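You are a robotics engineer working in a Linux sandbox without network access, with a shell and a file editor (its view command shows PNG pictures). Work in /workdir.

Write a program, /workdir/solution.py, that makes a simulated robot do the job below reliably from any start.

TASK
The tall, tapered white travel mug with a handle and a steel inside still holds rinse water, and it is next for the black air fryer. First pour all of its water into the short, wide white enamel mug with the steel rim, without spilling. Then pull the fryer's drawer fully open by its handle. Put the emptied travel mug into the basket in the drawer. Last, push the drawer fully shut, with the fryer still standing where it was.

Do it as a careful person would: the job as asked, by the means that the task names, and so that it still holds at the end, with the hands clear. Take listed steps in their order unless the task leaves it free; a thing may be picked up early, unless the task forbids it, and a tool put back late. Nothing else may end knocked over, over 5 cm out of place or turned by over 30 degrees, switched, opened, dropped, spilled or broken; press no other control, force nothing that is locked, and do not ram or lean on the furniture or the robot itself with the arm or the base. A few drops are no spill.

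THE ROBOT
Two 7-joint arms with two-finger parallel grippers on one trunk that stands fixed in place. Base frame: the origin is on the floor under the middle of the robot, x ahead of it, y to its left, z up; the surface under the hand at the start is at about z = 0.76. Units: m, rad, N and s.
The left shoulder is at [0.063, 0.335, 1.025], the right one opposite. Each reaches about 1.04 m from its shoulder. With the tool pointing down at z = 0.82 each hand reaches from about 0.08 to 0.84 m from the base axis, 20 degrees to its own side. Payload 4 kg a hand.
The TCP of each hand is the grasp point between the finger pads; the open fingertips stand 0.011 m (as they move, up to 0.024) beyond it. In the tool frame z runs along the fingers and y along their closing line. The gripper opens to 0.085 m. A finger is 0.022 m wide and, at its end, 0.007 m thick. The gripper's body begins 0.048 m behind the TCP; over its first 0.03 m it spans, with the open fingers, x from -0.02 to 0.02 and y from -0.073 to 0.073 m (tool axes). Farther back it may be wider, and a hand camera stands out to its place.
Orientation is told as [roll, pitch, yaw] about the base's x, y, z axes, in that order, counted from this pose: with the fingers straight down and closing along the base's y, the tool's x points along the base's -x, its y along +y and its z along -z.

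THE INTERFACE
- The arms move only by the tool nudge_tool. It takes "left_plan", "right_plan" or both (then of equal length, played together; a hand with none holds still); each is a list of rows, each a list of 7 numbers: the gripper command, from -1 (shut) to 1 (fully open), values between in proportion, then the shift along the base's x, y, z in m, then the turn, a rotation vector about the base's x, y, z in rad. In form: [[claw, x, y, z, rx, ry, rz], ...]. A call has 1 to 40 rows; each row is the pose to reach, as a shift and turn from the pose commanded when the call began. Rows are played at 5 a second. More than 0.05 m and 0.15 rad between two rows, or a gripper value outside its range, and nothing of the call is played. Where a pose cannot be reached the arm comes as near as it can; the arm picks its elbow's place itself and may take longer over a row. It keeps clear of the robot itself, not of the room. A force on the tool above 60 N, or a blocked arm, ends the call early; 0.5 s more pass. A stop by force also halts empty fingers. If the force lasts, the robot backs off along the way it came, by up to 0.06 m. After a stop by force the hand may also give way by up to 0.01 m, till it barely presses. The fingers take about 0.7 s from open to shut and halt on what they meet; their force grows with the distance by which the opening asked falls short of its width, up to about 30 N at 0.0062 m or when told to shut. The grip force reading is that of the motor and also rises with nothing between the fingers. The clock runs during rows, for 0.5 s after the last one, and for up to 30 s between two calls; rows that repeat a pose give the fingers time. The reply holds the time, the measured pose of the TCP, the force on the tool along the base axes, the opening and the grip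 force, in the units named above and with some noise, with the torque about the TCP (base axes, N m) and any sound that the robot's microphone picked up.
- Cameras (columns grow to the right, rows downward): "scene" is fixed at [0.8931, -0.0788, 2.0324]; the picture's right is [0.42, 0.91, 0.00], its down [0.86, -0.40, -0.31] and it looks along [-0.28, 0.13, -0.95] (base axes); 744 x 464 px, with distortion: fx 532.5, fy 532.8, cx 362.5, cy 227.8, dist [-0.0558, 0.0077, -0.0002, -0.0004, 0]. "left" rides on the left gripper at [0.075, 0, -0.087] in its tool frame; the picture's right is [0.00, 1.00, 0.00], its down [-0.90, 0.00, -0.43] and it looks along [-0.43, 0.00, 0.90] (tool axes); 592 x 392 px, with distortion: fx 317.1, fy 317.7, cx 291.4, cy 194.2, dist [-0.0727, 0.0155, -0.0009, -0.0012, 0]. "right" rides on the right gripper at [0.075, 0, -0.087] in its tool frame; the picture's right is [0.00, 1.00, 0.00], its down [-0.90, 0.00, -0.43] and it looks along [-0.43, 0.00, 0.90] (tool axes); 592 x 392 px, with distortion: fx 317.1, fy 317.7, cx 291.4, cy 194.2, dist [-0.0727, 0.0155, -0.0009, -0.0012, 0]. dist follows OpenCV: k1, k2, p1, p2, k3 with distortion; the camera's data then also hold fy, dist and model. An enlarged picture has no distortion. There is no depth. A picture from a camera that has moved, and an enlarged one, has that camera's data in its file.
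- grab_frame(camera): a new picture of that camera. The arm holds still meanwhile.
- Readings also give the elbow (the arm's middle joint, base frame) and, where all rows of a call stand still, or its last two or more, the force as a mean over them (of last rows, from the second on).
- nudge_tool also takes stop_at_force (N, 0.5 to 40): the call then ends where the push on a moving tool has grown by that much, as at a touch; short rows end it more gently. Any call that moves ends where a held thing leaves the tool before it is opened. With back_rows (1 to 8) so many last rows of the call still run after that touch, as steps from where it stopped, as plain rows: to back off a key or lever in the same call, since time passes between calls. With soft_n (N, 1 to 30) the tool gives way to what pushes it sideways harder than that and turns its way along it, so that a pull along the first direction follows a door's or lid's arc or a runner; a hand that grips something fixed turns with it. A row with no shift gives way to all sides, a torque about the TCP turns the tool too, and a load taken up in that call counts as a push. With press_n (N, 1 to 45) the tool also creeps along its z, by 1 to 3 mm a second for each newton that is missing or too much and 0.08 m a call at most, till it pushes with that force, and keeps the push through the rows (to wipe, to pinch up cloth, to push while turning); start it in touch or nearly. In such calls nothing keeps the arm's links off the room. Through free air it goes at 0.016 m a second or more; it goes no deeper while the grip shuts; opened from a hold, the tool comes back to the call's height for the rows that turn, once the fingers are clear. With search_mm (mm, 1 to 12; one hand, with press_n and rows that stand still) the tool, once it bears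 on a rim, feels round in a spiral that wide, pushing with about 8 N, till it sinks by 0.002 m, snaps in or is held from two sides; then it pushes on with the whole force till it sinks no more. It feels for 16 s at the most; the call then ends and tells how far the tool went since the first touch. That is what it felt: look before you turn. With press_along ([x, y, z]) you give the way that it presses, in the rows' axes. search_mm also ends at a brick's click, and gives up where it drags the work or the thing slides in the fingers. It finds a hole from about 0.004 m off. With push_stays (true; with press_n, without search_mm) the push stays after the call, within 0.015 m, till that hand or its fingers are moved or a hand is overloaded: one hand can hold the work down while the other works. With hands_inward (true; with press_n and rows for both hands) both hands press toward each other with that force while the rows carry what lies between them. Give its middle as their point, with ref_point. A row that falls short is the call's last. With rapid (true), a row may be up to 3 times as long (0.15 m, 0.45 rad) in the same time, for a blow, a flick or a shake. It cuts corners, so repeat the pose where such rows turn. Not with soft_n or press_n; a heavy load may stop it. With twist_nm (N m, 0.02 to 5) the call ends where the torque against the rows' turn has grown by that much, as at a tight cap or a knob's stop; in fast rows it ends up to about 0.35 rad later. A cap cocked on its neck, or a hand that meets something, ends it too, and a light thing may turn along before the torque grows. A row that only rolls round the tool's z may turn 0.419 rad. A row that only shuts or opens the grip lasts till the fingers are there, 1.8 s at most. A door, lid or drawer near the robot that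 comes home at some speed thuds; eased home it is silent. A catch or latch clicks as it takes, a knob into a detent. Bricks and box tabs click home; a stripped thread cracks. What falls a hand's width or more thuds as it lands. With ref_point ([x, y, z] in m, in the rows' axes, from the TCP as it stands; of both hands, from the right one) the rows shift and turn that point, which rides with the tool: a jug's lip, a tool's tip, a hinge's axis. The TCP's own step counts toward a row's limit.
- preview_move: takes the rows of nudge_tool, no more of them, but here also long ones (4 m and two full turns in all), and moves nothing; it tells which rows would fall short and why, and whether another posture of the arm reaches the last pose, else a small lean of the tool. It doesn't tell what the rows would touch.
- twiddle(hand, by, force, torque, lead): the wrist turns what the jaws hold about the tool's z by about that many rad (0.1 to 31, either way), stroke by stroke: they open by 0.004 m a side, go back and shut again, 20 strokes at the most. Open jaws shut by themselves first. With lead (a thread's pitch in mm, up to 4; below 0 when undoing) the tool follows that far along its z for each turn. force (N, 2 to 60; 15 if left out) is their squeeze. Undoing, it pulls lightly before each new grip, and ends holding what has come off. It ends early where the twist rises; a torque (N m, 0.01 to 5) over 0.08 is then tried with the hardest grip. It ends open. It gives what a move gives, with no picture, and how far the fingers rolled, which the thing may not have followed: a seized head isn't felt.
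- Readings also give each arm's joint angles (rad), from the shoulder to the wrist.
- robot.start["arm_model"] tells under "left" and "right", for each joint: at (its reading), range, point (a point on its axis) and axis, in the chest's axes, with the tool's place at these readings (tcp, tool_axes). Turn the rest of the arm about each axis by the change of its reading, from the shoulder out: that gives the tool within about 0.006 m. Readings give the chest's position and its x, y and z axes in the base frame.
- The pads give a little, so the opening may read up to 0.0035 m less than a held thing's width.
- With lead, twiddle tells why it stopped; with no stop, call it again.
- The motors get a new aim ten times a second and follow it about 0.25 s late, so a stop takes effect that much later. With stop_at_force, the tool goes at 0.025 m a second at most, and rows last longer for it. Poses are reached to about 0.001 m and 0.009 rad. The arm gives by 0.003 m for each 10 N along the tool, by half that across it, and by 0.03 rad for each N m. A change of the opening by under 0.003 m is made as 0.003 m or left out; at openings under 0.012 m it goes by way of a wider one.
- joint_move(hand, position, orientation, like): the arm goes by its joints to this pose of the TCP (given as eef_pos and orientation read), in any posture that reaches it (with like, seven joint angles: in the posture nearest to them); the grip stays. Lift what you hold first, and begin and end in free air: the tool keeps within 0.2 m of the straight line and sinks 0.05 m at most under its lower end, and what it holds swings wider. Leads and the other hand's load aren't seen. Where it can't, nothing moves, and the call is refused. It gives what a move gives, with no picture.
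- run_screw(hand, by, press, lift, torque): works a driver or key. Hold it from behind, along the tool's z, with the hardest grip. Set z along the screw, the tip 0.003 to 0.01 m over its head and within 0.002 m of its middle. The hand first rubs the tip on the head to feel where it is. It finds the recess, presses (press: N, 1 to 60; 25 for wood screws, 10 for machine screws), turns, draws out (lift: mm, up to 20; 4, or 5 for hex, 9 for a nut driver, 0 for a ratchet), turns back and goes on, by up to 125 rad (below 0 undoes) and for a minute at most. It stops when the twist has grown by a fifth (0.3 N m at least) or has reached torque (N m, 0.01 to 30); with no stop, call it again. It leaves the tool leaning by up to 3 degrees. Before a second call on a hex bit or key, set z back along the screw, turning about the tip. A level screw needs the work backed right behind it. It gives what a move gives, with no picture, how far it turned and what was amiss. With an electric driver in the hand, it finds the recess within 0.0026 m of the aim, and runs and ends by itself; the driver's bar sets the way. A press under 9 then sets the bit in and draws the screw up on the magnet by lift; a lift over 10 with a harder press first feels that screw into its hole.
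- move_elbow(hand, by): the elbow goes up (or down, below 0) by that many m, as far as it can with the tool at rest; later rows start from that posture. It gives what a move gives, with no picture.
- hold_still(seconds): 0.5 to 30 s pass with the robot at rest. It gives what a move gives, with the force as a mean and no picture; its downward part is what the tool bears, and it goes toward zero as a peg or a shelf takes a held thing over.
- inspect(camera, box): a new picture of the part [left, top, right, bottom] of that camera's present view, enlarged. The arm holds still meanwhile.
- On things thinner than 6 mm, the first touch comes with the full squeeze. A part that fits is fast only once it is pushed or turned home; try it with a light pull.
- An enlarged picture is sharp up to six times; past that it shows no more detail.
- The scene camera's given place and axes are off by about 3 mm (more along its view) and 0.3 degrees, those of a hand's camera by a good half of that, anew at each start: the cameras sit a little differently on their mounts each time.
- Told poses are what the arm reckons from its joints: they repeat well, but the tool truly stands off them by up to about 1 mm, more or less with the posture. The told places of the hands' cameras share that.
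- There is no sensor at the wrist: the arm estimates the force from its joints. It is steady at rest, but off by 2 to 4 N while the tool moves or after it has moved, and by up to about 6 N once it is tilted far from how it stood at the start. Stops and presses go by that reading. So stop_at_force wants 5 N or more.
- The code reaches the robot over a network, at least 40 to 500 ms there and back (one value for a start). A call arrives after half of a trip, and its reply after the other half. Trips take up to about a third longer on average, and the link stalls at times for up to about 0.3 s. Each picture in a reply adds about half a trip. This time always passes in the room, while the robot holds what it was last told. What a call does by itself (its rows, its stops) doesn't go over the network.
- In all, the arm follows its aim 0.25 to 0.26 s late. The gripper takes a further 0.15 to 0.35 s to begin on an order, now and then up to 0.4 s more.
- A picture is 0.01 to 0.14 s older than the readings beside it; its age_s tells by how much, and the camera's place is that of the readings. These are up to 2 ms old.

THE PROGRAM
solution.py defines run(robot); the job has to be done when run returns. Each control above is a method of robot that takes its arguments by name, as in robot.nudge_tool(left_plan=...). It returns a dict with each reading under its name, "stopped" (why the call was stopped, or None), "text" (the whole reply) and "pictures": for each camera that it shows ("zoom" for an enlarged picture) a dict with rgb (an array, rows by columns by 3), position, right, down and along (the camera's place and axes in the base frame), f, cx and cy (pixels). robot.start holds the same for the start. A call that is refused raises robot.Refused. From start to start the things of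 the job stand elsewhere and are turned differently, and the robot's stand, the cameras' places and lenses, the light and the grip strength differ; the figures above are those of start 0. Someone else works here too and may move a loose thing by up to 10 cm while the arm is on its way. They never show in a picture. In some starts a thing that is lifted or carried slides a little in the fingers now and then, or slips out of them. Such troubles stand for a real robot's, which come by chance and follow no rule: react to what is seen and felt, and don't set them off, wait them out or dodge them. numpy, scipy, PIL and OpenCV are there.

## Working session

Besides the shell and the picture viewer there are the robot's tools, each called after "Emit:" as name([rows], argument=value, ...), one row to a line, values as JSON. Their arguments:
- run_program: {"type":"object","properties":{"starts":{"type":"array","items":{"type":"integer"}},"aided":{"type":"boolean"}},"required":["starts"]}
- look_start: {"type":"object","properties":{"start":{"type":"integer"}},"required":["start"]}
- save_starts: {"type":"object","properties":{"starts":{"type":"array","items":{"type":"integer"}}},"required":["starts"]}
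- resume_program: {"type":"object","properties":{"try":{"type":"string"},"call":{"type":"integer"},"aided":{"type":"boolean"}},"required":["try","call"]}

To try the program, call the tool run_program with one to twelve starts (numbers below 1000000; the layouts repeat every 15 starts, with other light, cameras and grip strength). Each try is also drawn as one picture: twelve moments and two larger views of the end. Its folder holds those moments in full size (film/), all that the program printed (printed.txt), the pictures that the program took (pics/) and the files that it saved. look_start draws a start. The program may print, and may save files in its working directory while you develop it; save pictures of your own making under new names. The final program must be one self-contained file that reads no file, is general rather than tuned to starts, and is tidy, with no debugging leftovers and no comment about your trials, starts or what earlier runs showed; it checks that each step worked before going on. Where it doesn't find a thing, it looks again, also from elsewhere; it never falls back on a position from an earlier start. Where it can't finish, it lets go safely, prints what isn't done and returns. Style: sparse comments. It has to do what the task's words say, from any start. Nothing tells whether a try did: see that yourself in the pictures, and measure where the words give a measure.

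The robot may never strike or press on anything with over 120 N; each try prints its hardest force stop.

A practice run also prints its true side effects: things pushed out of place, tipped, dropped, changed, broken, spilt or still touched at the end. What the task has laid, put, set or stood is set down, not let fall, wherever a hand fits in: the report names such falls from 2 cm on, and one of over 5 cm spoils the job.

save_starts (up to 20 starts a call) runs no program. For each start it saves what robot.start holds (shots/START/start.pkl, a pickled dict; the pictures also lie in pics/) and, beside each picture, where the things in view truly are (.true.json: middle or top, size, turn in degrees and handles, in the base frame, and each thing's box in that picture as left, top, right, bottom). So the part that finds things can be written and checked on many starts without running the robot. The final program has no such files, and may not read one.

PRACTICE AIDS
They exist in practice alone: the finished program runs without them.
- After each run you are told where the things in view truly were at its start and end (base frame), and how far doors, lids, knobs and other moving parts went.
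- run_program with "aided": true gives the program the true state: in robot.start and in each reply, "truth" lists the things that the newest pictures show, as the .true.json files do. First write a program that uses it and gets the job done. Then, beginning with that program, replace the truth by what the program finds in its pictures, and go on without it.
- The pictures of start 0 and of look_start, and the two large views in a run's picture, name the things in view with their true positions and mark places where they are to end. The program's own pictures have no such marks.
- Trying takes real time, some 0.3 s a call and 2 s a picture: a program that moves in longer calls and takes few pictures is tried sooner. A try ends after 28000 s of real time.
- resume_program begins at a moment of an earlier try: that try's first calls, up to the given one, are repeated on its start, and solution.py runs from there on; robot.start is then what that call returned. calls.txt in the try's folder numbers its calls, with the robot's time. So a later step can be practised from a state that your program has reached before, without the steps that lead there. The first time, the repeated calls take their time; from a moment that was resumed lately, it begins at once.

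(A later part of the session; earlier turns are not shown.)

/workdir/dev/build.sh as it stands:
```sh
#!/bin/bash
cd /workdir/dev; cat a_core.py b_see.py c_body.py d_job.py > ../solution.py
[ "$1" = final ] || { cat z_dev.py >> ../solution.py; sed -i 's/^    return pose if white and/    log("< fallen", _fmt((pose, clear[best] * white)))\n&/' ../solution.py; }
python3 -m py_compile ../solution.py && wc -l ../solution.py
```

```bash
cd /workdir/dev; cat b_see.py c_body.py z_dev.py
```

```text
# ---------------------------------------------------------------- seeing

REACH = 0.85
MUG_RIM, CUP_RIM = 0.0417, 0.043
# The top of the mug's handle: distances from the axis, heights from the rim.
STRAP_TOP = [0.046, 0.06, 0.068, 0.073], [-0.015, -0.014, -0.017, -0.023]
STRAP_HALF_WIDTH = 0.008
# The fryer's two dials: outward from the button, height over the table, slope.
DIALS, DIAL_RADIUS = [(-0.0695, 0.281, rad(30)), (-0.1195, 0.305, rad(15))], 0.024


class View:
    """One picture, read at places in the base frame."""

    def __init__(self, picture):
        self.rgb = picture["rgb"].astype(np.float32)
        self.grey = np.log(self.rgb.mean(2) + 15)
        self.eye = np.array(picture["position"])
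        self.axes = np.array([picture["right"], picture["down"], picture["along"]])
        self.focal = np.array([picture["f"], picture.get("fy", picture["f"])])
        self.middle = np.array([picture["cx"], picture["cy"]])
        self.lens = np.array(picture.get("dist", np.zeros(5)), float)

    def pixels(self, places):
        local = (places - self.eye) @ self.axes.T
        xy = local[..., :2] / np.maximum(local[..., 2:], 1e-3)
        r2, (k1, k2, p1, p2) = (xy ** 2).sum(-1, keepdims=True), self.lens[:4]
        bent = xy * (1 + k1 * r2 + k2 * r2 ** 2 + 2 * (xy @ [p2, p1])[..., None]) + r2 * [p2, p1]
        return self.middle + self.focal * bent

    def read(self, places, blur, image=None):
        """The picture at the places, smoothed over `blur` metres; NaN outside it."""
        image = self.grey if image is None else image
        away = np.median(dist(places, self.eye))
        image = cv2.GaussianBlur(image, (0, 0), max(0.5, blur * self.focal[0] / away))
        return ndimage.map_coordinates(image, np.moveaxis(self.pixels(places), -1, 0)[::-1], order=1, cval=np.nan)

    def box(self, place, half):
        """The part of the picture round a place, or None if that is out of view."""
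        middle, size = self.pixels(place), np.array(self.grey.shape[::-1])
        if (middle < 0).any() or (middle > size).any():
            return None
        span = half * self.focal[0] / ((place - self.eye) @ self.axes[2])
        return np.clip([middle - span, middle + span], 0, size).astype(int).ravel().tolist()


def mount_error(view, tool):
    """How far a hand's camera sits from its told place, in tool axes, judged by the open fingertips."""
    span = np.arange(-0.015, 0.015, 0.0001)
    A, b, shifts = np.zeros((3, 3)), np.zeros(3), []
    for side in (-1, 1):
        corner = np.array([0.011, side * WIDE / 2, 0.011])
        grid = corner + np.stack(np.meshgrid(-span, side * span, [0.0], indexing="ij"), -1)[:, :, 0]
        light = np.exp(view.read(tool[0] + grid @ tool[1].T, 0.0003))
        edges = [ndimage.uniform_filter1d(slope, 41, axis, origin=-20).clip(0)
                 for slope, axis in zip(np.gradient(-light), (1, 0))]
        dark = np.roll(light, (-15, -15), (0, 1)) < 0.7 * np.median(light[:100])
        score = (edges[0] * edges[1] * dark)[50:250, 50:250]
        seen = grid[50:250, 50:250].reshape(-1, 3)[score.argmax()]
        ray = unit(seen - CAMERA_IN_TOOL)
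        across = np.eye(3) - np.outer(ray, ray)
        A, b = A + across, b + across @ (corner - CAMERA_IN_TOOL)
        shifts.append(seen - corner)
    error = np.linalg.solve(A, b)
    return error if abs(shifts[0][0] - shifts[1][0]) < 0.0012 and np.linalg.norm(error) < 0.009 else np.zeros(3)


def level_grid(low, high, step, z):
    axes = [np.arange(a, b, step) for a, b in zip(low, high)]
    return np.stack(np.meshgrid(*axes, [z], indexing="ij"), -1)[:, :, 0]


TABLE_GRID = level_grid([0.0, -0.8], [0.9, 0.8], 0.003, TABLE)


def bare_table(view):
    fine, broad = view.read(TABLE_GRID, 0.003), view.read(TABLE_GRID, 0.012)
    return (np.abs(fine - broad) < 0.06) & (fine > np.nanpercentile(fine, 70) - 0.5)


def open_spots(clutter):
    """A few places for the mug with bare table all round, the roomiest first."""
    grid = level_grid([0.3, -0.1], [0.47, 0.36], 0.01, TABLE + MUG_HEIGHT).reshape(-1, 3)
    room, spots = gap(grid[:, :2], clutter), []
    while room.max() > 0.085 and len(spots) < 4:
        spots.append(grid[room.argmax()])
        room[dist(grid, spots[-1]) < 0.1] = 0
    return np.reshape(spots, (-1, 3))


def edge_field(view, grid):
    """The edges' directions as doubled angles, near 1 in size where they are clear."""
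    dx, dy = np.gradient(view.read(grid, 0.001))
    slope = np.nan_to_num(dx + 1j * dy)
    return slope ** 2 / (np.abs(slope) ** 2 + 0.04 ** 2)


def best_peaks(score, valid, count):
    peaks = np.argwhere((score == ndimage.maximum_filter(score, 21)) & valid)
    return tuple(peaks[np.argsort(-score[tuple(peaks.T)])[:count]].T)


def ring_guesses(view, z, radius):
    """Places at height z round which the picture shows a ring of that radius, best first."""
    grid = level_grid([0.05, -REACH], [REACH + 0.05, REACH], 0.002, z)
    offset = np.add.outer(np.arange(-25, 26), 1j * np.arange(-25, 26)) * 0.002
    band = np.exp(-0.5 * ((np.abs(offset) - radius) / 0.0018) ** 2)
    score = signal.fftconvolve(edge_field(view, grid), band * np.exp(-2j * np.angle(offset)) / band.sum(), "same").real
    return grid[best_peaks(score, (score > 0.2) & (dist(grid[..., :2], 0) < REACH), 3)]


def outline(eye, place, yaw):
    """Points on the two flanks and the two ends of a fallen mug as the eye sees it, and the outward ways there."""
    foot, R = toppled(place, yaw)
    axis = R[..., None, :, 2]
    sight = unit(eye - foot[..., None, :] - MUG_HEIGHT / 2 * axis)
    side = unit(np.cross(axis, sight))
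    front, along = np.cross(side, axis), np.cross(sight, side)
    flank, arc = np.linspace(0.006, 0.118, 16)[:, None], rad(np.linspace(35, 145, 16))[:, None]
    places, ways = [], []
    for sign, end in ((-1, 0.001), (1, 0.122)):
        bulge = -sign * np.sign(((eye - foot)[..., None, :] * axis).sum(-1, keepdims=True) - end) * front
        places += [flank * axis + sign * np.interp(flank, *WALL) * side,
                   end * axis + np.interp(end, *WALL) * (np.cos(arc) * side + np.sin(arc) * bulge)]
        ways += [sign * side + 0 * flank, sign * along + 0 * arc]
    return foot[..., None, None, :] + np.stack(places, -3), np.stack(ways, -3)


def fallen_guesses(view, near):
    """Poses (x, y, z, yaw) near a place at which the picture may show the fallen mug, best first."""
    grid = level_grid(near[:2] - 0.45, near[:2] + 0.45, 0.002, TABLE + 0.04)
    edges, yaws, scores = edge_field(view, grid), rad(np.arange(0, 360, 6)), []
    for yaw in yaws:
        places, ways = outline(1e3 * UP, -MUG_HEIGHT / 2 * heading(yaw), yaw)
        kernel = np.zeros((91, 91), complex)
        np.add.at(kernel, tuple(np.round(45 - places[..., :2] / 0.002).astype(int).T), np.exp(-2j * bearing(ways)).T)
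        scores.append(signal.fftconvolve(edges, ndimage.gaussian_filter(kernel, 1.2), "same").real)
    best = best_peaks(np.max(scores, 0), dist(grid[..., :2], near[:2]) < 0.38, 10)
    yaws = yaws[np.argmax(scores, 0)[best]]
    return np.column_stack([grid[best] - 0.04 * UP - MUG_HEIGHT / 2 * heading(yaws), yaws])


def fit_fallen(view, pose):
    """The fallen mug's pose near a guess, or None where no white body with a clear outline is there."""
    moves = np.array(list(itertools.product(range(-3, 4), range(-3, 4), [0], range(-3, 4))))
    for step in (0.003, 0.002, 0.001, 0.0005):
        poses = pose + step * moves * [1, 1, 0, 12]
        poses[:, :3] += MUG_HEIGHT / 2 * (heading(pose[3]) - heading(poses[:, 3]))
        places, ways = outline(view.eye, poses[:, :3], poses[:, 3])
        across = np.multiply.outer(max(step, 0.0012) * np.array([-3, -1, 1, 3]), ways)
        slopes = np.nan_to_num(np.diff(view.read(places + across, step / 3), axis=0))
        inner, edge, outer = ndimage.uniform_filter1d(slopes, 5, axis=3) ** 2
        busy = ndimage.uniform_filter1d(slopes[1] ** 2, 5, axis=2) + 3 * np.minimum(inner, outer)
        clear = (edge / (busy + 0.02 ** 2)).mean(2)
        best = np.sqrt(clear).sum(1).argmax()
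        pose = poses[best]
    inside = view.read(np.linspace(places[best, 0], places[best, 2], 5)[1:-1], 0.002)
    white = inside.min() > np.percentile(view.grey, 90) - 0.9
    return pose if white and clear[best].prod() > 0.55 ** 4 else None


def fit_rim(view, place, size, R=np.eye(3), reach=0.009):
    """Fits a steel rim near `place`, square to R's z axis.

    Gives its middle in that plane, how far beyond the plane its size puts it, the share of it
    that was seen, and how much brighter it is than the wall inside it."""
    rays = heading(np.arange(120) * np.pi / 60) @ R.T
    radius = size
    for span in (reach, 0.005, 0.003):
        radii = radius + np.arange(-span, span, 0.0002)
        slope = np.abs(np.gradient(view.read(place + rays[:, None] * radii[:, None], 0.0002), axis=1))
        ridge = ndimage.gaussian_filter1d(np.nan_to_num(slope / (slope + 0.03)), 5, axis=1, mode="constant")
        found, sharp = radii[ridge.argmax(1)], ridge.max(1) > 0.2
        if sharp.sum() < 30:
            return None
        A, r = np.column_stack([rays @ R[:, :2], np.ones(120)])[sharp], found[sharp]
        triples = np.random.default_rng(0).integers(len(r), size=(200, 3))
        fits = apply(np.linalg.pinv(A[triples]), r[triples])
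        fit = fits[np.minimum(np.abs(fits @ A.T - r), 0.0012).sum(1).argmin()]
        for _ in range(2):
            good = np.abs(A @ fit - r) < 0.0012
            fit = np.linalg.lstsq(A[good], r[good], rcond=None)[0]
        place, radius = place + R[:, :2] @ fit[:2], fit[2]
        if abs(radius / size - 1) > 0.3:
            return None
    bands = view.read(place + rays[sharp][good][:, None] * (radius - np.array([[0.007], [0.0015], [0.0]])), 0.0007)
    inside, *rim = np.median(np.nan_to_num(bands), 0)
    beyond = (size / radius - 1) * ((view.eye - place) @ R[:, 2])
    return dict(place=place, beyond=beyond, share=good.sum() / 120, shine=max(rim) - inside)


def handle_scores(view, mug, yaws):
    """How well the picture shows a white strap with two straight edges, for each yaw of the mug."""
    out = np.arange(0.047, 0.0725, 0.001)
    across = STRAP_HALF_WIDTH + np.arange(-0.0024, 0.002, 0.0004)
    x, side, y = np.meshgrid(out, [-1, 1], across)
    local = np.stack([-x, side * y, np.interp(x, *STRAP_TOP)], -1)
    grey = view.read(mug + apply(about(UP, yaws)[:, None, None, None], local), 0.0003)
    lengthwise, crosswise = np.nan_to_num(np.gradient(grey, 1, 0.4, axis=(2, 3)))
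    steady = ndimage.uniform_filter1d(crosswise, 9, axis=2) ** 2
    busy = ndimage.uniform_filter(crosswise ** 2 + 3 * lengthwise ** 2, (1, 1, 9, 3))
    edges = (steady / (np.maximum(busy, steady) + 0.02 ** 2)).max(3)
    white = np.nan_to_num(grey[..., :1]).min(1) - np.percentile(view.grey, 90) + 0.8
    return (edges * np.clip(white / 0.3, 0, 1).transpose(0, 2, 1)).mean(2).min(1)


def find_button(view):
    """The middle of the small red patch on black at the button's height, or None."""
    grid = level_grid([0.3, -0.7], [1.1, 0.7], 0.001, TABLE + BUTTON_HEIGHT)
    red, green, blue = np.moveaxis(view.rgb + 15, 2, 0)
    redness = np.nan_to_num(view.read(grid, 0.0005, (red - np.maximum(green, blue)) / red * (red > 80)))
    grey = view.read(grid, 0.001)
    labels, count = ndimage.label(redness > 0.3)
    best, least = None, 0.0
    for label, part in enumerate(ndimage.find_objects(labels), 1):
        patch = labels[part] == label
        if 150 < patch.sum() < 700:
            place = grid[part][patch].mean(0)
            around = view.read(place + 0.024 * heading(np.arange(40) * np.pi / 20), 0.001)
            darkness = np.percentile(np.nan_to_num(around, nan=9), 40) - np.nanpercentile(grey[::9, ::9], 80)
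            if darkness < min(least, -0.7):
                best, least = place, darkness
    return best


def fryer_axis(view, button):
    """The way out of the drawer, from the two dark dials in line with the button, and how clear they are."""
    yaws = rad(np.arange(0, 360, 0.25))
    ring = heading(np.arange(36) * np.pi / 18)
    local = np.array([[[out, 0, z - BUTTON_HEIGHT] + (DIAL_RADIUS + d) * ring @ about([0, 1, 0], slope).T
                       for out, z, slope in DIALS] for d in (-0.002, 0.002)])
    grey = view.read(button + apply(about(UP, yaws)[:, None, None, None], local), 0.0012)
    score = np.nan_to_num(np.tanh(grey[:, 1] - grey[:, 0])).mean((1, 2))
    return heading(yaws[score.argmax()]), score.max()


def water_tint(view, mug, R):
    """How much greener the mug's bottom is than its steel wall; water tints it teal."""
    red, green, _ = np.moveaxis(np.log(view.rgb + 15), 2, 0)
    ring = heading(np.arange(60) * np.pi / 30)
    bottom, wall = (np.nanmedian(view.read(mug + (radius * ring - depth * UP) @ R.T, 0.002, green - red))
                    for radius, depth in ((0.02, 0.115), (0.037, 0.045)))
    return bottom - wall


# ---------------------------------------------------------------- the robot

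class Body:
    """The robot's controls in absolute poses."""

    def __init__(self, robot):
        self.robot, self.now = robot, robot.start
        chest = np.array(robot.start["chest position"])
        self.arms = {hand: Arm(model, chest) for hand, model in robot.start["arm_model"].items()}
        self.claw = dict.fromkeys(OTHER, 1.0)
        self.mount = {hand: mount_error(View(robot.start["pictures"][hand]), self.pose(hand)) for hand in OTHER}

    def pose(self, hand):
        turn = Rotation.from_euler("xyz", self.now[hand + "_orientation"]).as_matrix()
        return np.array(self.now[hand + "_eef_pos"]), turn @ TOOL_DOWN

    def joints(self, hand):
        return np.array(self.now[hand + "_joint angles"])

    def opening(self, hand):
        return self.now[hand + "_gripper_width"]

    def placed(self, camera, picture):
        view = View(picture)
        if camera in self.mount:
            view.eye += self.pose(camera)[1] @ self.mount[camera]
        return view

    def view(self, camera):
        return self.placed(camera, self.robot.grab_frame(camera=camera)["pictures"][camera])

    def zoom(self, camera, box):
        try:
            return self.placed(camera, self.robot.inspect(camera=camera, box=box)["pictures"]["zoom"])
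        except self.robot.Refused:
            return None

    def rows(self, hand, poses):
        p0, R0 = self.pose(hand)
        rows = [[self.claw[hand], *map(float, p - p0), *map(float, turn_between(R0, R))] for p, R in poses]
        return {hand + "_plan": rows}

    def play(self, hand, poses, **options):
        """Moves through the poses; False where the move was stopped or fell short."""
        dense = []
        for pose in poses:
            dense += between(dense[-1] if dense else self.pose(hand), pose, 0.045, 0.13)
        while dense:
            spins = np.cumsum([0.0] + [np.linalg.norm(turn_between(a[1], b[1])) for a, b in zip(dense, dense[1:])])
            count = min(40, int(np.searchsorted(spins, 2.4)))
            part, dense = dense[:count], dense[count:]
            self.now = self.robot.nudge_tool(**self.rows(hand, part), **options)
            if self.claw[hand] == -1 and self.opening(hand) < 0.004:
                raise Slipped(f"the {hand} hand lost its hold")
            if self.now["stopped"] or "out of reach" in self.now["text"]:
                return False
        return True

    def line(self, hand, pose, step=0.025, **options):
        return self.play(hand, between(self.pose(hand), pose, step, 0.08), **options)

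    def shift(self, hand, by, step=0.025, **options):
        p, R = self.pose(hand)
        return self.line(hand, (p + by, R), step, **options)

    def grip(self, hand, opening, **options):
        self.claw[hand] = 2 * opening / WIDE - 1
        self.now = self.robot.nudge_tool(**self.rows(hand, [self.pose(hand)]), **options)

    def wait(self, seconds):
        self.now = self.robot.hold_still(seconds=seconds)

    def jump(self, hand, q):
        p, R = (x[0] for x in self.arms[hand].forward(q[None])[:2])
        angles = Rotation.from_matrix(R @ TOOL_DOWN).as_euler("xyz")
        try:
            self.now = self.robot.joint_move(hand=hand, position=p.tolist(), orientation=angles.tolist(),
                                             like=q.tolist())
        except self.robot.Refused:
            return False
        return not self.now["stopped"]

    def route(self, hand, goal, others, fryer, seed):
        """Postures on a free way to the goal by one waypoint, or None."""
        arm, start, random = self.arms[hand], self.joints(hand), np.random.default_rng(seed)
        spread = np.linspace(0.3 * (seed > 0), 1.2, 300)[:, None]
        vias = np.clip((start + goal) / 2 + spread * random.normal(size=(300, 7)), *arm.range.T)[:, None]
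        t = np.linspace(0, 1, 13)[:, None]
        ways = np.concatenate([start + t * (vias - start), vias + t[1:] * (goal - vias)], 1)
        q = ways.reshape(-1, 7)
        over = (arm.body(q)[:, 8:, 2].min(1) - TABLE - 0.25) / 0.04
        room = np.stack([clearance(arm, q, np.vstack([POLE, others]), fryer), over], 1).reshape(300, -1, 2)
        wanted = np.minimum(0.4, np.linspace(room[0, 0], room[0, -1], 25)) - 0.1
        length = np.linalg.norm(np.diff(ways, axis=1) * [1, 1, 0.7, 1, 0.5, 0.5, 0.3], axis=2).sum(1)
        length[(room < wanted).any((1, 2))] = np.inf
        return ways[length.argmin()] if np.isfinite(length.min()) else None

    def travel(self, hand, goal, others, fryer):
        """Takes the empty hand to a posture; False where no way is found."""
        for seed in range(4):
            if np.abs(goal - self.joints(hand)).max() < 0.05:
                return True
            way = self.route(hand, goal, others, fryer, seed)
            if way is not None:
                stops = way[3::3] if np.abs(np.diff(way, axis=0)).max() > 0.1 else way[12::12]
                if all(self.jump(hand, q) for q in stops):
                    return True
        return False


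import time as _time
def log(*a):
    with open('log.txt', 'a') as f: print(*a, file=f)
def _fmt(x):
    if isinstance(x, dict): return '{' + ' '.join(f'{k}={_fmt(v)}' for k, v in x.items()) + '}'
    if isinstance(x, (tuple, list)): return '(' + ' '.join(_fmt(v) for v in x) + ')'
    if isinstance(x, np.ndarray): return str(np.round(x, 4).tolist()) if x.size < 8 else '..'
    if isinstance(x, (float, np.floating)): return '%.3f' % x
    return str(x)[:30]

class Spy:
    def __init__(s, robot): s.r = robot; s.start = robot.start; s.Refused = robot.Refused; s.n = 0
    def __getattr__(s, name):
        def f(**kw):
            s.n += 1
            try: x = getattr(s.r, name)(**kw)
            except s.Refused as e:
                log('  #', s.n, name, 'REFUSED', e); raise
            if 'clock' in x:
                h = kw.get('hand') or ('left' if 'left_plan' in kw else 'right')
                extra = [l for l in x['text'].split('\n') if not l.startswith(('left_', 'right_', 'chest', 'clock', 'left joints', 'right joints'))]
                log('  #', s.n, x['clock'], name[:5], h, x[h+'_eef_pos'], 'F', x[h+'_ft_force'], 'w', x[h+'_gripper_width'], x['stopped'] or '', extra or '')
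            elif name == 'preview_move': log('  #', s.n, x)
            else:
                t = {t['name']: t for t in x.get('truth') or []}; o = []
                for k, off, up in (('travel mug', .0175, .062), ('enamel mug', .0145, .039)):
                    if k in t: a = t[k]; o.append((k[0], np.array(a['centre']) - off*heading(rad(a['yaw'])) + up*UP, float(wrap(rad(a['yaw']) + np.pi)), a['tilt']))
                log('  #', s.n, name[:4], kw['camera'], _fmt(o) if o and name != 'inspect' else '')
            return x
        return f

def _trace(f, name, post=None):
    def g(*a, **k):
        t0 = _time.process_time()
        if post is None: log('>', name, *[x for x in a[1:] if isinstance(x, str)])
        try: r = f(*a, **k)
        except Failed as e: log('<', name, 'FAILED', e); raise
        log('<', name, post(r, *a) if post else _fmt(r), '%.1fs' % (_time.process_time() - t0)); return r
    return g
fit_rim = _trace(fit_rim, 'fit', lambda r, *a: _fmt(r))
mount_error = _trace(mount_error, 'mount', lambda r, *a: _fmt(r))
find_button = _trace(find_button, 'button', lambda r, *a: _fmt(r))
fryer_axis = _trace(fryer_axis, 'axis', lambda r, *a: '%.1f %.2f' % (np.degrees(bearing(r[0])), r[1]))
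water_tint = _trace(water_tint, 'tint', lambda r, *a: _fmt(r))
handle_scores = _trace(handle_scores, 'handle', lambda r, v, m, y: '%.3f %.2f/%.2f' % (y[r.argmax()], r.max(), r[np.abs(wrap(y - y[r.argmax()])) > .4].max()))
Trial.ranked = _trace(Trial.ranked, 'plan', lambda r, *a: _fmt({k: (round(float(np.degrees(v))) if k in ('spin', 'lip', 'drift', 'aim', 'swivel', 'around', 'slant', 'roll') else float(v)) for k, v in r[0].items() if np.ndim(v) == 0}))
for _n in 'watch fetch come_down hook put_down survey pour tip_out open_drawer load shut_drawer let_go find take_drawer leave_drawer set_in_basket stand_anew after_slip stand_up clasp'.split():
    setattr(Job, _n, _trace(getattr(Job, _n), _n))
Body.route = _trace(Body.route, 'route', lambda r, *a: 'none' if r is None else 'len %.2f direct %.2f' % (np.abs(np.diff(r, axis=0)).max(1).sum(), np.abs(r[0]-r[-1]).max()))
_sits = Job.mug_sits
def _s(self, hand):
    r = _sits(self, hand)
    if self.holder: water_tint(self.body.last, *mug_in(self.body.pose(hand)))
    return r
Job.mug_sits = _s
_view = Body.view
def _v(self, c): self.last = _view(self, c); return self.last
Body.view = _v
_run = run
def run(robot): _run(Spy(robot))
```

```bash
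cd /workdir/dev; ./build.sh final; sed -n '/#  *38 /,$p' ../runs/028_start5/log.txt | cut -c1-220 | head -150
```

```text
1301 ../solution.py
  # 38 60.6 joint left [0.4512, 0.2292, 1.0847] F [0.6, 0.1, -1.0] w 0.0852  
  # 39 63.0 joint left [0.4141, 0.4384, 1.1439] F [0.1, -0.8, -0.9] w 0.0852  
< watch True 0.2s
  # 40 67.4 nudge right [0.3405, -0.096, 0.9466] F [0.1, -1.4, 1.4] w 0.0 stopped in row 20 (right hand): the held thing left the tool; the commanded pose is now the measured one ['stopped in row 20 (right hand): the hel
> after_slip
  # 41 68.8 nudge right [0.3403, -0.0957, 0.9466] F [0.2, -0.7, 1.2] w 0.048  
  # 42 69.9 nudge right [0.3402, -0.0961, 0.9975] F [-0.4, -0.3, -0.7] w 0.048  
> find the travel mug
  # 43 grab left ((t [0.3695, -0.0112, 0.854] -0.855 82) (e [0.4163, -0.3516, 0.838] 1.484 0))
  # 44 grab left ((t [0.3695, -0.0112, 0.854] -0.855 82) (e [0.4163, -0.3516, 0.838] 1.484 0))
< fallen ([0.584, 0.292, 0.76, 3.9614] [0.13950000703334808, 0.5964000225067139, 0.10909999907016754, 0.040699999779462814])
< fallen ([0.6923, 0.2036, 0.76, 3.9766] [0.1289999932050705, 0.4602000117301941, 0.3107999861240387, 0.1298999935388565])
< fallen ([0.7196, 0.217, 0.76, 3.2763] [0.0, 0.0, 0.0, 0.0])
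< fallen ([0.64, 0.1103, 0.76, 4.0061] [0.0, 0.0, 0.0, 0.0])
< fallen ([0.5421, 0.0482, 0.76, 0.6283] [0.0, 0.0, 0.0, 0.0])
< fallen ([0.6171, 0.161, 0.76, 3.2043] [0.0, 0.0, 0.0, 0.0])
< fallen ([0.6266, 0.1306, 0.76, 3.435] [0.0, 0.0, 0.0, 0.0])
< fallen ([0.3871, 0.2962, 0.76, 5.6129] [0.060100000351667404, 0.14980000257492065, 0.12600000202655792, 0.018300000578165054])
< fallen ([0.3793, 0.3453, 0.76, 4.0301] [0.0, 0.0, 0.0, 0.0])
< fallen ([0.2742, 0.3119, 0.76, 5.392] [0.0, 0.0, 0.0, 0.0])
  # 45 grab right ((t [0.3695, -0.0112, 0.854] -0.855 82) (e [0.4163, -0.3516, 0.838] 1.484 0))
  # 46 insp right 
< fit {place=[0.3866, -0.0118, 0.884] beyond=0.042 share=0.433 shine=-0.110} 0.0s
  # 47 insp right 
< fit None 0.0s
  # 48 insp right 
< fit {place=[0.2398, -0.2486, 0.884] beyond=-0.019 share=0.400 shine=-0.058} 0.0s
  # 49 insp right 
< fit None 0.0s
  # 50 grab right ((t [0.3695, -0.0112, 0.854] -0.855 82) (e [0.4163, -0.3516, 0.838] 1.484 0))
< fallen ([0.2372, -0.0585, 0.76, 4.9071] [0.0, 0.0, 0.0, 0.0])
< fallen ([0.4178, 0.0265, 0.76, 3.7579] [0.8083000183105469, 0.4587000012397766, 0.17659999430179596, 0.19380000233650208])
< fallen ([0.2431, -0.0439, 0.76, 1.4481] [0.0, 0.0, 0.0, 0.0])
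< fallen ([0.1569, -0.2278, 0.76, 1.5495] [0.0, 0.0, 0.0, 0.0])
< fallen ([0.1851, -0.0438, 0.76, 1.6095] [0.0, 0.0, 0.0, 0.0])
< fallen ([0.2559, -0.0318, 0.76, 1.3461] [0.0, 0.0, 0.0, 0.0])
< fallen ([0.077, -0.06, 0.76, 1.9477] [0.0, 0.0, 0.0, 0.0])
< fallen ([0.1575, -0.1938, 0.76, 1.5675] [0.0, 0.0, 0.0, 0.0])
< fallen ([0.1105, -0.0216, 0.76, 0.4729] [0.0, 0.0, 0.0, 0.0])
< fallen ([0.1433, -0.2763, 0.76, 4.8318] [0.0, 0.0, 0.0, 0.0])
  # 51 grab scene ((t [0.3695, -0.0112, 0.854] -0.855 82) (e [0.4163, -0.3516, 0.838] 1.484 0))
> watch right
< plan {room=0.600 cost=0.384 around=200 slant=15 away=0.380 roll=180 swivel=0 flip=0.000 score=0.216} 0.0s
< route len 0.67 direct 0.67 0.1s
  # 52 75.6 joint right [0.393, -0.0714, 1.0731] F [-1.6, -0.2, -0.2] w 0.048  
  # 53 77.2 joint right [0.4325, -0.0668, 1.1518] F [-1.9, -0.3, 0.0] w 0.048  
< watch True 0.3s
  # 54 grab right ((t [0.3695, -0.0112, 0.854] -0.855 82) (e [0.4163, -0.3516, 0.838] 1.484 0))
  # 55 insp right 
< fit {place=[0.4346, -0.2784, 0.884] beyond=0.073 share=0.783 shine=-0.256} 0.0s
  # 56 insp right 
< fit {place=[0.4251, -0.3164, 0.884] beyond=0.036 share=1.000 shine=-0.170} 0.0s
  # 57 insp right 
< fit {place=[0.18, -0.2491, 0.884] beyond=0.089 share=0.567 shine=-0.151} 0.0s
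  # 58 insp right 
< fit None 0.0s
  # 59 grab right ((t [0.3695, -0.0112, 0.854] -0.855 82) (e [0.4163, -0.3516, 0.838] 1.484 0))
< fallen ([0.3205, -0.0549, 0.76, 0.7778] [0.5907999873161316, 0.2833999991416931, 0.9294000267982483, 0.49570000171661377])
< fallen ([0.2473, -0.014, 0.76, 4.7751] [0.0, 0.0, 0.0, 0.0])
< fallen ([0.2473, -0.0162, 0.76, 1.5081] [0.0, 0.0, 0.0, 0.0])
< fallen ([0.2357, 0.0151, 0.76, 1.4001] [0.0, 0.0, 0.0, 0.0])
< fallen ([0.2357, -0.4607, 0.76, 1.717] [0.0, 0.0, 0.0, 0.0])
< fallen ([0.3458, -0.2401, 0.76, 3.3156] [0.0, 0.0, 0.0, 0.0])
< fallen ([0.2323, -0.0492, 0.76, 4.9551] [0.0, 0.0, 0.0, 0.0])
< fallen ([0.418, -0.405, 0.76, 1.4628] [0.0, 0.0, 0.0, 0.0])
< fallen ([0.1851, -0.0162, 0.76, 1.6335] [0.0, 0.0, 0.0, 0.0])
< fallen ([0.1836, -0.0194, 0.76, 4.6737] [0.0, 0.0, 0.0, 0.0])
> watch left
< plan {room=0.600 cost=0.441 around=280 slant=30 away=0.500 roll=60 swivel=0 flip=0.000 score=0.159} 0.0s
< route len 0.66 direct 0.66 0.1s
  # 60 81.1 joint left [0.421, 0.2729, 1.1635] F [-0.4, -0.5, -1.6] w 0.0852  
  # 61 82.8 joint left [0.3839, 0.1282, 1.2134] F [0.4, -0.3, -0.7] w 0.0852  
< watch True 0.2s
  # 62 grab left ((t [0.3695, -0.0112, 0.854] -0.855 82) (e [0.4163, -0.3516, 0.838] 1.484 0))
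  # 63 insp left 
< fit {place=[0.4096, -0.3056, 0.884] beyond=0.028 share=0.983 shine=-0.229} 0.0s
  # 64 insp left 
< fit {place=[0.5443, -0.4507, 0.884] beyond=-0.034 share=0.533 shine=0.117} 0.0s
  # 65 insp left 
< fit None 0.0s
  # 66 grab left ((t [0.3695, -0.0112, 0.854] -0.855 82) (e [0.4163, -0.3516, 0.838] 1.484 0))
< fallen ([0.1635, -0.27, 0.76, 4.6349] [0.0, 0.0, 0.0, 0.0])
< fallen ([0.715, 0.0179, 0.76, 4.9098] [0.0, 0.0, 0.0, 0.0])
< fallen ([0.209, -0.3577, 0.76, 3.0549] [0.0, 0.0, 0.0, 0.0])
< fallen ([0.3117, -0.0635, 0.76, 0.769] [0.5138999819755554, 0.2574999928474426, 0.6412000060081482, 0.5817000269889832])
< fallen ([0.3911, 0.2047, 0.76, 4.4609] [0.0, 0.0, 0.0, 0.0])
< fallen ([0.7356, -0.1838, 0.76, 1.6248] [0.0, 0.0, 0.0, 0.0])
< fallen ([0.689, -0.0161, 0.76, 0.2067] [0.0, 0.0, 0.0, 0.0])
< fallen ([0.2177, 0.2296, 0.76, 6.2685] [0.1437000036239624, 0.699400007724762, 0.09470000118017197, 0.5698999762535095])
< fallen ([0.3367, 0.1665, 0.76, 3.1236] [0.0, 0.0, 0.0, 0.0])
< fallen ([0.2197, 0.2308, 0.76, 0.1767] [0.2134999930858612, 0.5273000001907349, 0.16850000619888306, 0.6366999745368958])
> watch right
< plan {room=0.600 cost=0.316 around=160 slant=15 away=0.380 roll=180 swivel=0 flip=0.000 score=0.284} 0.0s
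< route len 0.64 direct 0.64 0.1s
  # 67 86.5 joint right [0.4752, -0.2063, 1.152] F [-0.4, 1.5, 1.1] w 0.048  
  # 68 88.2 joint right [0.4705, -0.3459, 1.1522] F [0.3, 0.8, 1.4] w 0.048  
< watch True 0.2s
  # 69 grab right ((t [0.3695, -0.0112, 0.854] -0.855 82) (e [0.4163, -0.3516, 0.838] 1.484 0))
  # 70 insp right 
< fit {place=[0.3864, -0.0849, 0.884] beyond=0.020 share=0.325 shine=-0.140} 0.0s
< handle -1.902 0.38/0.15 0.0s
  # 71 insp right 
< fit {place=[0.4297, -0.3523, 0.884] beyond=0.035 share=1.000 shine=-0.180} 0.0s
  # 72 insp right 
< fit {place=[0.1908, -0.3387, 0.884] beyond=0.089 share=0.483 shine=-0.186} 0.0s
  # 73 insp right 
< fit None 0.0s
  # 74 grab right ((t [0.3695, -0.0112, 0.854] -0.855 82) (e [0.4163, -0.3516, 0.838] 1.484 0))
< fallen ([0.2629, -0.3661, 0.76, 1.3701] [0.9282000064849854, 0.5217000246047974, 0.02250000089406967, 0.06040000170469284])
< fallen ([0.2239, -0.3228, 0.76, 6.0465] [0.1039000004529953, 0.5296000242233276, 0.628600001335144, 0.2827000021934509])
< fallen ([0.1647, 0.0451, 0.76, 4.6649] [0.0, 0.0, 0.0, 0.0])
< fallen ([0.2095, -0.3417, 0.76, 3.0636] [0.0, 0.0, 0.0, 0.0])
< fallen ([0.1008, -0.3303, 0.76, 0.048] [0.0, 0.0, 0.0, 0.0])
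< fallen ([0.4244, 0.032, 0.76, 3.8719] [0.5934000015258789, 0.5267999768257141, 0.29010000824928284, 0.47839999198913574])
< fallen ([0.2629, -0.2839, 0.76, 4.8951] [0.0, 0.0, 0.0, 0.0])
< fallen ([0.3663, -0.126, 0.76, 0.5923] [0.5501000285148621, 0.7937999963760376, 0.021900000050663948, 0.13570000231266022])
< fallen ([0.2622, -0.2622, 0.76, 1.3761] [0.0, 0.0, 0.0, 0.0])
< fallen ([0.3547, -0.1732, 0.76, 3.1116] [0.0, 0.0, 0.0, 0.0])
> watch left
< plan {room=0.600 cost=0.459 around=260 slant=45 away=0.380 roll=60 swivel=0 flip=0.000 score=0.141} 0.0s
< route len 0.69 direct 0.69 0.1s
  # 75 92.2 joint left [0.4693, 0.0104, 1.1598] F [-1.0, -0.2, -1.5] w 0.0852  
  # 76 94.6 joint left [0.4926, -0.1384, 1.064] F [-0.7, 0.6, -1.9] w 0.0852  
< watch True 0.3s
  # 77 grab left ((t [0.3695, -0.0112, 0.854] -0.855 82) (e [0.4163, -0.3516, 0.838] 1.484 0))
  # 78 insp left 
< fit {place=[0.4233, -0.3125, 0.884] beyond=0.035 share=0.967 shine=-0.145} 0.0s
  # 79 insp left 
< fit {place=[0.5934, -0.4039, 0.884] beyond=-0.004 share=0.525 shine=-0.013} 0.0s
  # 80 insp left 
< fit None 0.0s
  # 81 grab left ((t [0.3695, -0.0112, 0.854] -0.855 82) (e [0.4163, -0.3516, 0.838] 1.484 0))
< fallen ([0.1765, -0.4033, 0.76, 1.5675] [0.0, 0.0, 0.0, 0.0])
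< fallen ([0.1466, -0.2649, 0.76, 3.8419] [0.0, 0.0, 0.0, 0.0])
< fallen ([0.2042, -0.2027, 0.76, 3.1596] [0.0, 0.0, 0.0, 0.0])
< fallen ([0.3537, -0.3732, 0.76, 3.1116] [0.10459999740123749, 0.3156999945640564, 0.12520000338554382, 0.25859999656677246])
< fallen ([0.1606, -0.3603, 0.76, 1.6095] [0.0, 0.0, 0.0, 0.0])
< fallen ([0.1591, -0.2373, 0.76, 1.6095] [0.0, 0.0, 0.0, 0.0])
< fallen ([0.205, -0.2718, 0.76, 3.2883] [0.0, 0.0, 0.0, 0.0])
< fallen ([0.4266, -0.4254, 0.76, 1.6908] [0.3398999869823456, 0.1379999965429306, 0.524399995803833, 0.4120999872684479])
< fallen ([0.431, -0.2744, 0.76, 4.5297] [0.350600004196167, 0.32839998602867126, 0.31060001254081726, 0.7907000184059143])
< fallen ([0.2253, -0.2933, 0.76, 0.048] [0.24459999799728394, 0.5415999889373779, 0.06989999860525131, 0.09910000115633011])
> watch left
< plan {room=0.600 cost=0.617 around=160 slant=45 away=0.380 roll=180 swivel=0 flip=0.000 score=-0.017} 0.0s
< route len 2.58 direct 2.58 0.1s
  # 82 99.1 joint left [0.4721, -0.0977, 1.0653] F [-1.0, -0.8, -2.1] w 0.0852  
  # 83 100.8 joint left [0.4515, -0.0526, 1.0676] F [1.0, 1.5, -0.1] w 0.0852  
  # 84 102.5 joint left [0.4288, -0.0037, 1.0702] F [-0.1, -0.6, -1.5] w 0.0852  
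  # 85 104.2 joint left [0.4048, 0.0471, 1.0733] F [0.1, -0.3, 0.0] w 0.0852  
  # 86 105.9 joint left [0.3797, 0.1014, 1.0773] F [0.1, 0.7, -1.1] w 0.0852  
```

Emit:
run_program(starts=[101])

```text
start 101: the program ran to its end; ended at 187 s after 100 calls; force stops 0; side effects: none; picture: runs/029_start101/film.png
truly, at the start (base frame, m): travel mug middle [0.305, 0.22, 0.822], turned 53.0 degrees; enamel mug middle [0.316, -0.043, 0.799], turned 69.0 degrees; air fryer drawer middle [0.853, 0.156, 0.864], slid to 0.0 (shut 0.0, open 0.235)
truly, at the end (base frame, m): travel mug middle [0.882, 0.228, 0.87], turned 156.0 degrees; enamel mug middle [0.316, -0.043, 0.799], turned 69.0 degrees; air fryer drawer middle [0.853, 0.156, 0.864], slid to 0.0 (shut 0.0, open 0.235); button guard middle [0.819, 0.079, 0.956], slid to 0.0 (shut 0.0, open 0.022); basket release button middle [0.82, 0.081, 0.95], slid to -0.0 (shut 0.0, open 0.005); basket catch middle [0.84, 0.126, 0.941], slid to -0.0 (shut 0.0, open 0.012); air fryer timer dial middle [0.847, 0.141, 1.045], turned to 0.0 degrees (shut 0.0, open 300.0); green silicone wrap middle [0.816, -0.101, 0.762], its own corners [[0.88, -0.201, 0.766], [0.864, 0.008, 0.766], [0.752, -0.001, 0.766], [0.769, -0.21, 0.766]], 100% lying open; green silicone wrap hasp middle [0.807, 0.009, 0.774], turned to 128.0 degrees (shut 0.0, open -80.0); green silicone wrap hook bar middle [0.825, -0.216, 0.764], turned 95.0 degrees; tumbler lid middle [0.642, -0.012, 0.768], turned -70.0 degrees; green silicone wrap latch bar middle [0.807, 0.011, 0.764], turned 95.0 degrees; teal silicone wrap hasp middle [0.923, -0.137, 0.775], turned to 124.0 degrees (shut 0.0, open -80.0); teal silicone wrap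 latch bar middle [0.923, -0.138, 0.765], turned -89.0 degrees; air fryer temperature dial middle [0.869, 0.189, 1.066], turned to 0.0 degrees (shut 0.0, open 240.0); teal silicone wrap middle [0.921, -0.027, 0.763], its own corners [[0.859, 0.076, 0.766], [0.863, -0.132, 0.768], [0.982, -0.129, 0.766], [0.978, 0.078, 0.766]], 100% lying open
truly, parts that move: air fryer drawer slides from 0 (shut) to 235 (open) mm: 0 at the start, 0 to 235 on the way, 0 at the end; tape drum turns from 0 (shut) to 360 (open) degrees: -0 at the start, -0 to -0 on the way, -0 at the end; basket release button slides from 0 (shut) to 5 (open) mm: -0 at the start, -0 to -0 on the way, -0 at the end; button guard slides from 0 (shut) to 22 (open) mm: 0 at the start, 0 to 0 on the way, 0 at the end; air fryer timer dial turns from 0 (shut) to 300 (open) degrees: 0 at the start, 0 to 0 on the way, 0 at the end; green silicone wrap hasp turns from 0 (shut) to -80 (open) degrees: 128 at the start, 128 to 128 on the way, 128 at the end; air fryer temperature dial turns from 0 (shut) to 240 (open) degrees: 0 at the start, 0 to 0 on the way, 0 at the end; teal silicone wrap hasp turns from 0 (shut) to -80 (open) degrees: 124 at the start, 124 to 124 on the way, 124 at the end
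Done.
```

View /workdir/runs/029_start101/film.png

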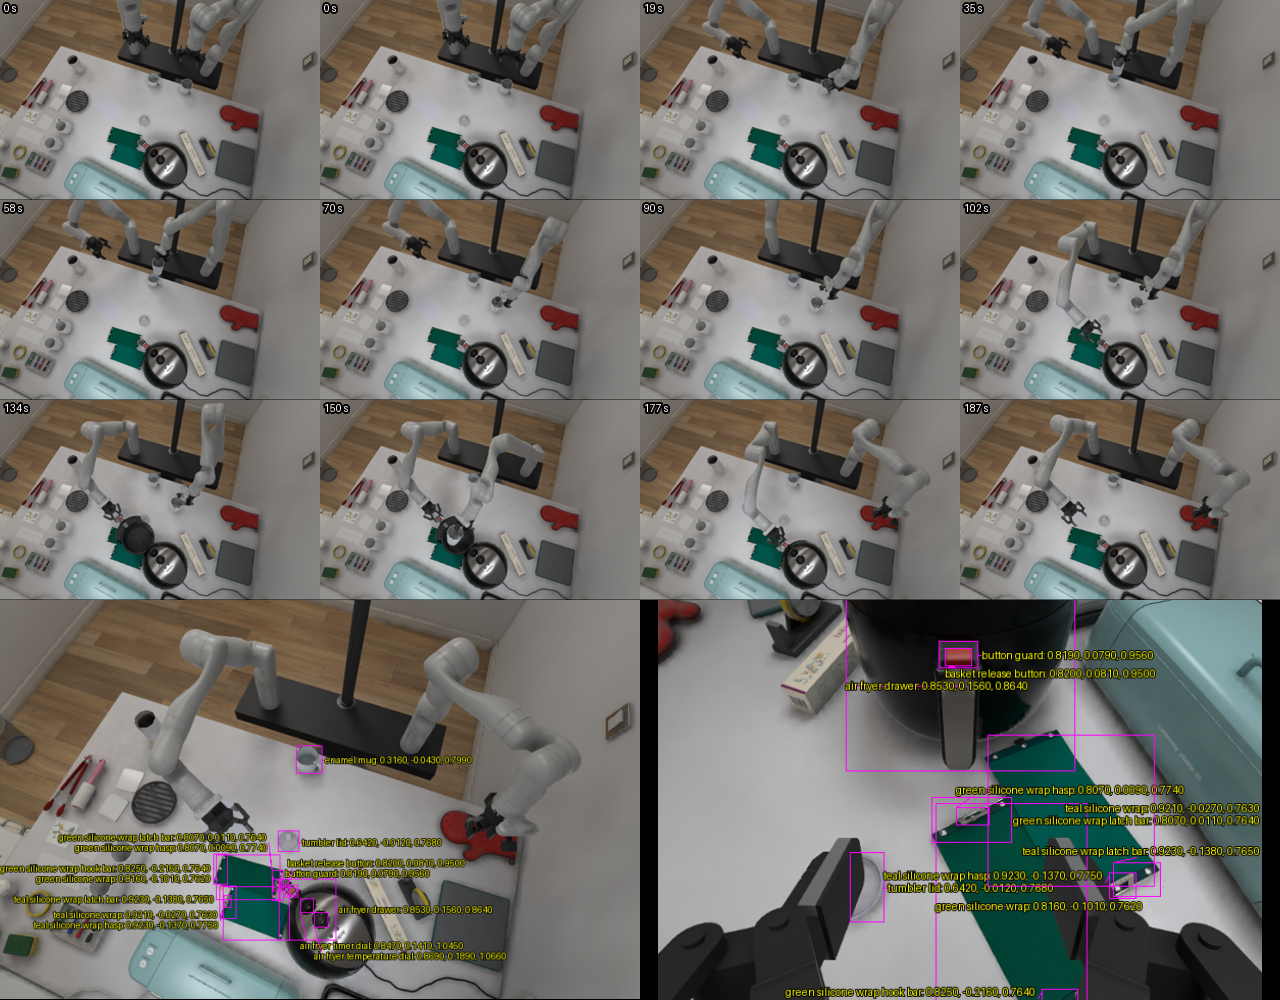

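```bash
cd /workdir/dev; ls ../runs/028_start5/pics | grep -v json | tr '\n' ' ' | cut -c1-1500; echo; grep -v '^< fallen\|^< fit\|insp\|joint' ../runs/028_start5/log.txt | cut -c1-200 | tail -40; cat sheet.py t_f.py
```

```text
000_left.png 000_right.png 000_scene.png 001_scene.png 002_scene.png 003_left.png 004_zoom.png 005_left.png 006_zoom.png 007_zoom.png 008_zoom.png 016_right.png 017_zoom.png 020_right.png 021_zoom.png 023_right.png 027_right.png 029_right.png 032_right.png 033_left.png 034_zoom.png 036_left.png 037_zoom.png 044_right.png 053_left.png 054_left.png 055_right.png 056_zoom.png 057_zoom.png 058_zoom.png 059_zoom.png 060_right.png 061_scene.png 064_right.png 065_zoom.png 066_zoom.png 067_zoom.png 068_zoom.png 069_right.png 073_left.png 074_zoom.png 075_zoom.png 076_zoom.png 077_left.png 081_right.png 082_zoom.png 083_zoom.png 084_zoom.png 085_zoom.png 086_right.png 090_left.png 091_zoom.png 092_zoom.png 093_zoom.png 094_left.png 105_left.png 106_zoom.png 107_zoom.png 108_left.png 112_right.png 113_zoom.png 114_right.png 118_right.png 119_zoom.png 120_right.png 131_left.png 132_left.png 136_right.png 137_zoom.png 138_zoom.png 139_zoom.png 140_zoom.png 141_right.png 142_scene.png 

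< watch True 0.2s
  # 116 grab right ((t [0.3695, -0.0112, 0.854] -0.855 82) (e [0.4163, -0.3516, 0.838] 1.484 0))
  # 121 grab right ((t [0.3695, -0.0112, 0.854] -0.855 82) (e [0.4163, -0.3516, 0.838] 1.484 0))
< find None 17.7s
< after_slip None 17.7s
> stand_up
  # 122 grab scene ((t [0.3695, -0.0112, 0.854] -0.855 82) (e [0.4163, -0.3516, 0.838] 1.484 0))
< plan {yaw=0.802 room=0.484 cost=0.105 reversed=0.000 spin=-150 swivel=0 flip=0.000 spot=3.000 score=0.379} 0.0s
< plan {yaw=0.802 room=0.827 cost=0.087 reversed=0.000 spin=75 swivel=-20 flip=0.000 spot=3.000 score=0.739} 0.0s
> watch left
< plan {room=0.600 cost=0.581 around=100 slant=15 away=0.500 roll=60 swivel=0 flip=0.000 score=0.019} 0.0s
< route none 0.1s
< route none 0.1s
< route none 0.0s
< route none 0.0s
< route none 0.1s
< route none 0.1s
< route none 0.1s
< route none 0.1s
< route none 0.1s
< route none 0.1s
< route none 0.1s
< route none 0.1s
< route none 0.1s
< route none 0.1s
< route none 0.1s
< route none 0.1s
< route none 0.1s
< route none 0.1s
< route none 0.1s
< route none 0.1s
< route none 0.1s
< route none 0.1s
< route none 0.1s
< route none 0.0s
< watch False 1.4s
< stand_up FAILED the other arm found no place out of the way
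< open_drawer FAILED the other arm found no place out of the way
> let_go
< let_go None 0.0s
import sys
from PIL import Image
out=sys.argv[1]; cols=int(sys.argv[2]); fs=sys.argv[3:]
ims=[Image.open(f).convert('RGB') for f in fs]
w=max(i.width for i in ims); h=max(i.height for i in ims)
rows=(len(ims)+cols-1)//cols
W=Image.new('RGB',(w*cols,h*rows))
for k,i in enumerate(ims): W.paste(i,((k%cols)*w,(k//cols)*h))
W.save(out)
import glob,json,re,sys,time
for f in ('a_core','b_see'): exec(open(f'/workdir/dev/{f}.py').read())
def load(p):
    d=json.load(open(p[:-3]+'json')); d['rgb']=cv2.imread(p)[...,::-1]; return View(d)
def draw(v,pose,col=(0,255,0),im=None):
    im=v.rgb[...,::-1].astype(np.uint8).copy() if im is None else im
    for x,y in v.pixels(outline(v.eye,pose[:3],pose[3])[0]).reshape(-1,2): cv2.circle(im,(int(round(x*8)),int(round(y*8))),6,col,-1,cv2.LINE_AA,3)
    return im
if __name__=='__main__':
  for run,first,near in (('018_start8',116,[.41,.12]),('018_start10',130,[.51,.17])):
    for p in sorted(glob.glob(f'/workdir/runs/{run}/pics/*.png')):
        n=p.split('/')[-1]
        if 'zoom' in n or int(n[:3])<first: continue
        v=load(p); t=time.time(); o=[]; im=None
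        for g,col in zip(fallen_guesses(v,np.array(near+[0])),((0,255,0),(0,0,255),(255,0,0))):
            pose,c=fit_fallen(v,g); im=draw(v,pose,col,im); o.append('%.3f %.3f %4.0f %s'%(*pose[:2],np.degrees(wrap(pose[3])),(c*100).round().astype(int)))
        print(n[:9],' | '.join(o),'%.1f'%(time.time()-t))
        if im is not None: cv2.imwrite(f'/tmp/f_{run}_{n}',im)
```

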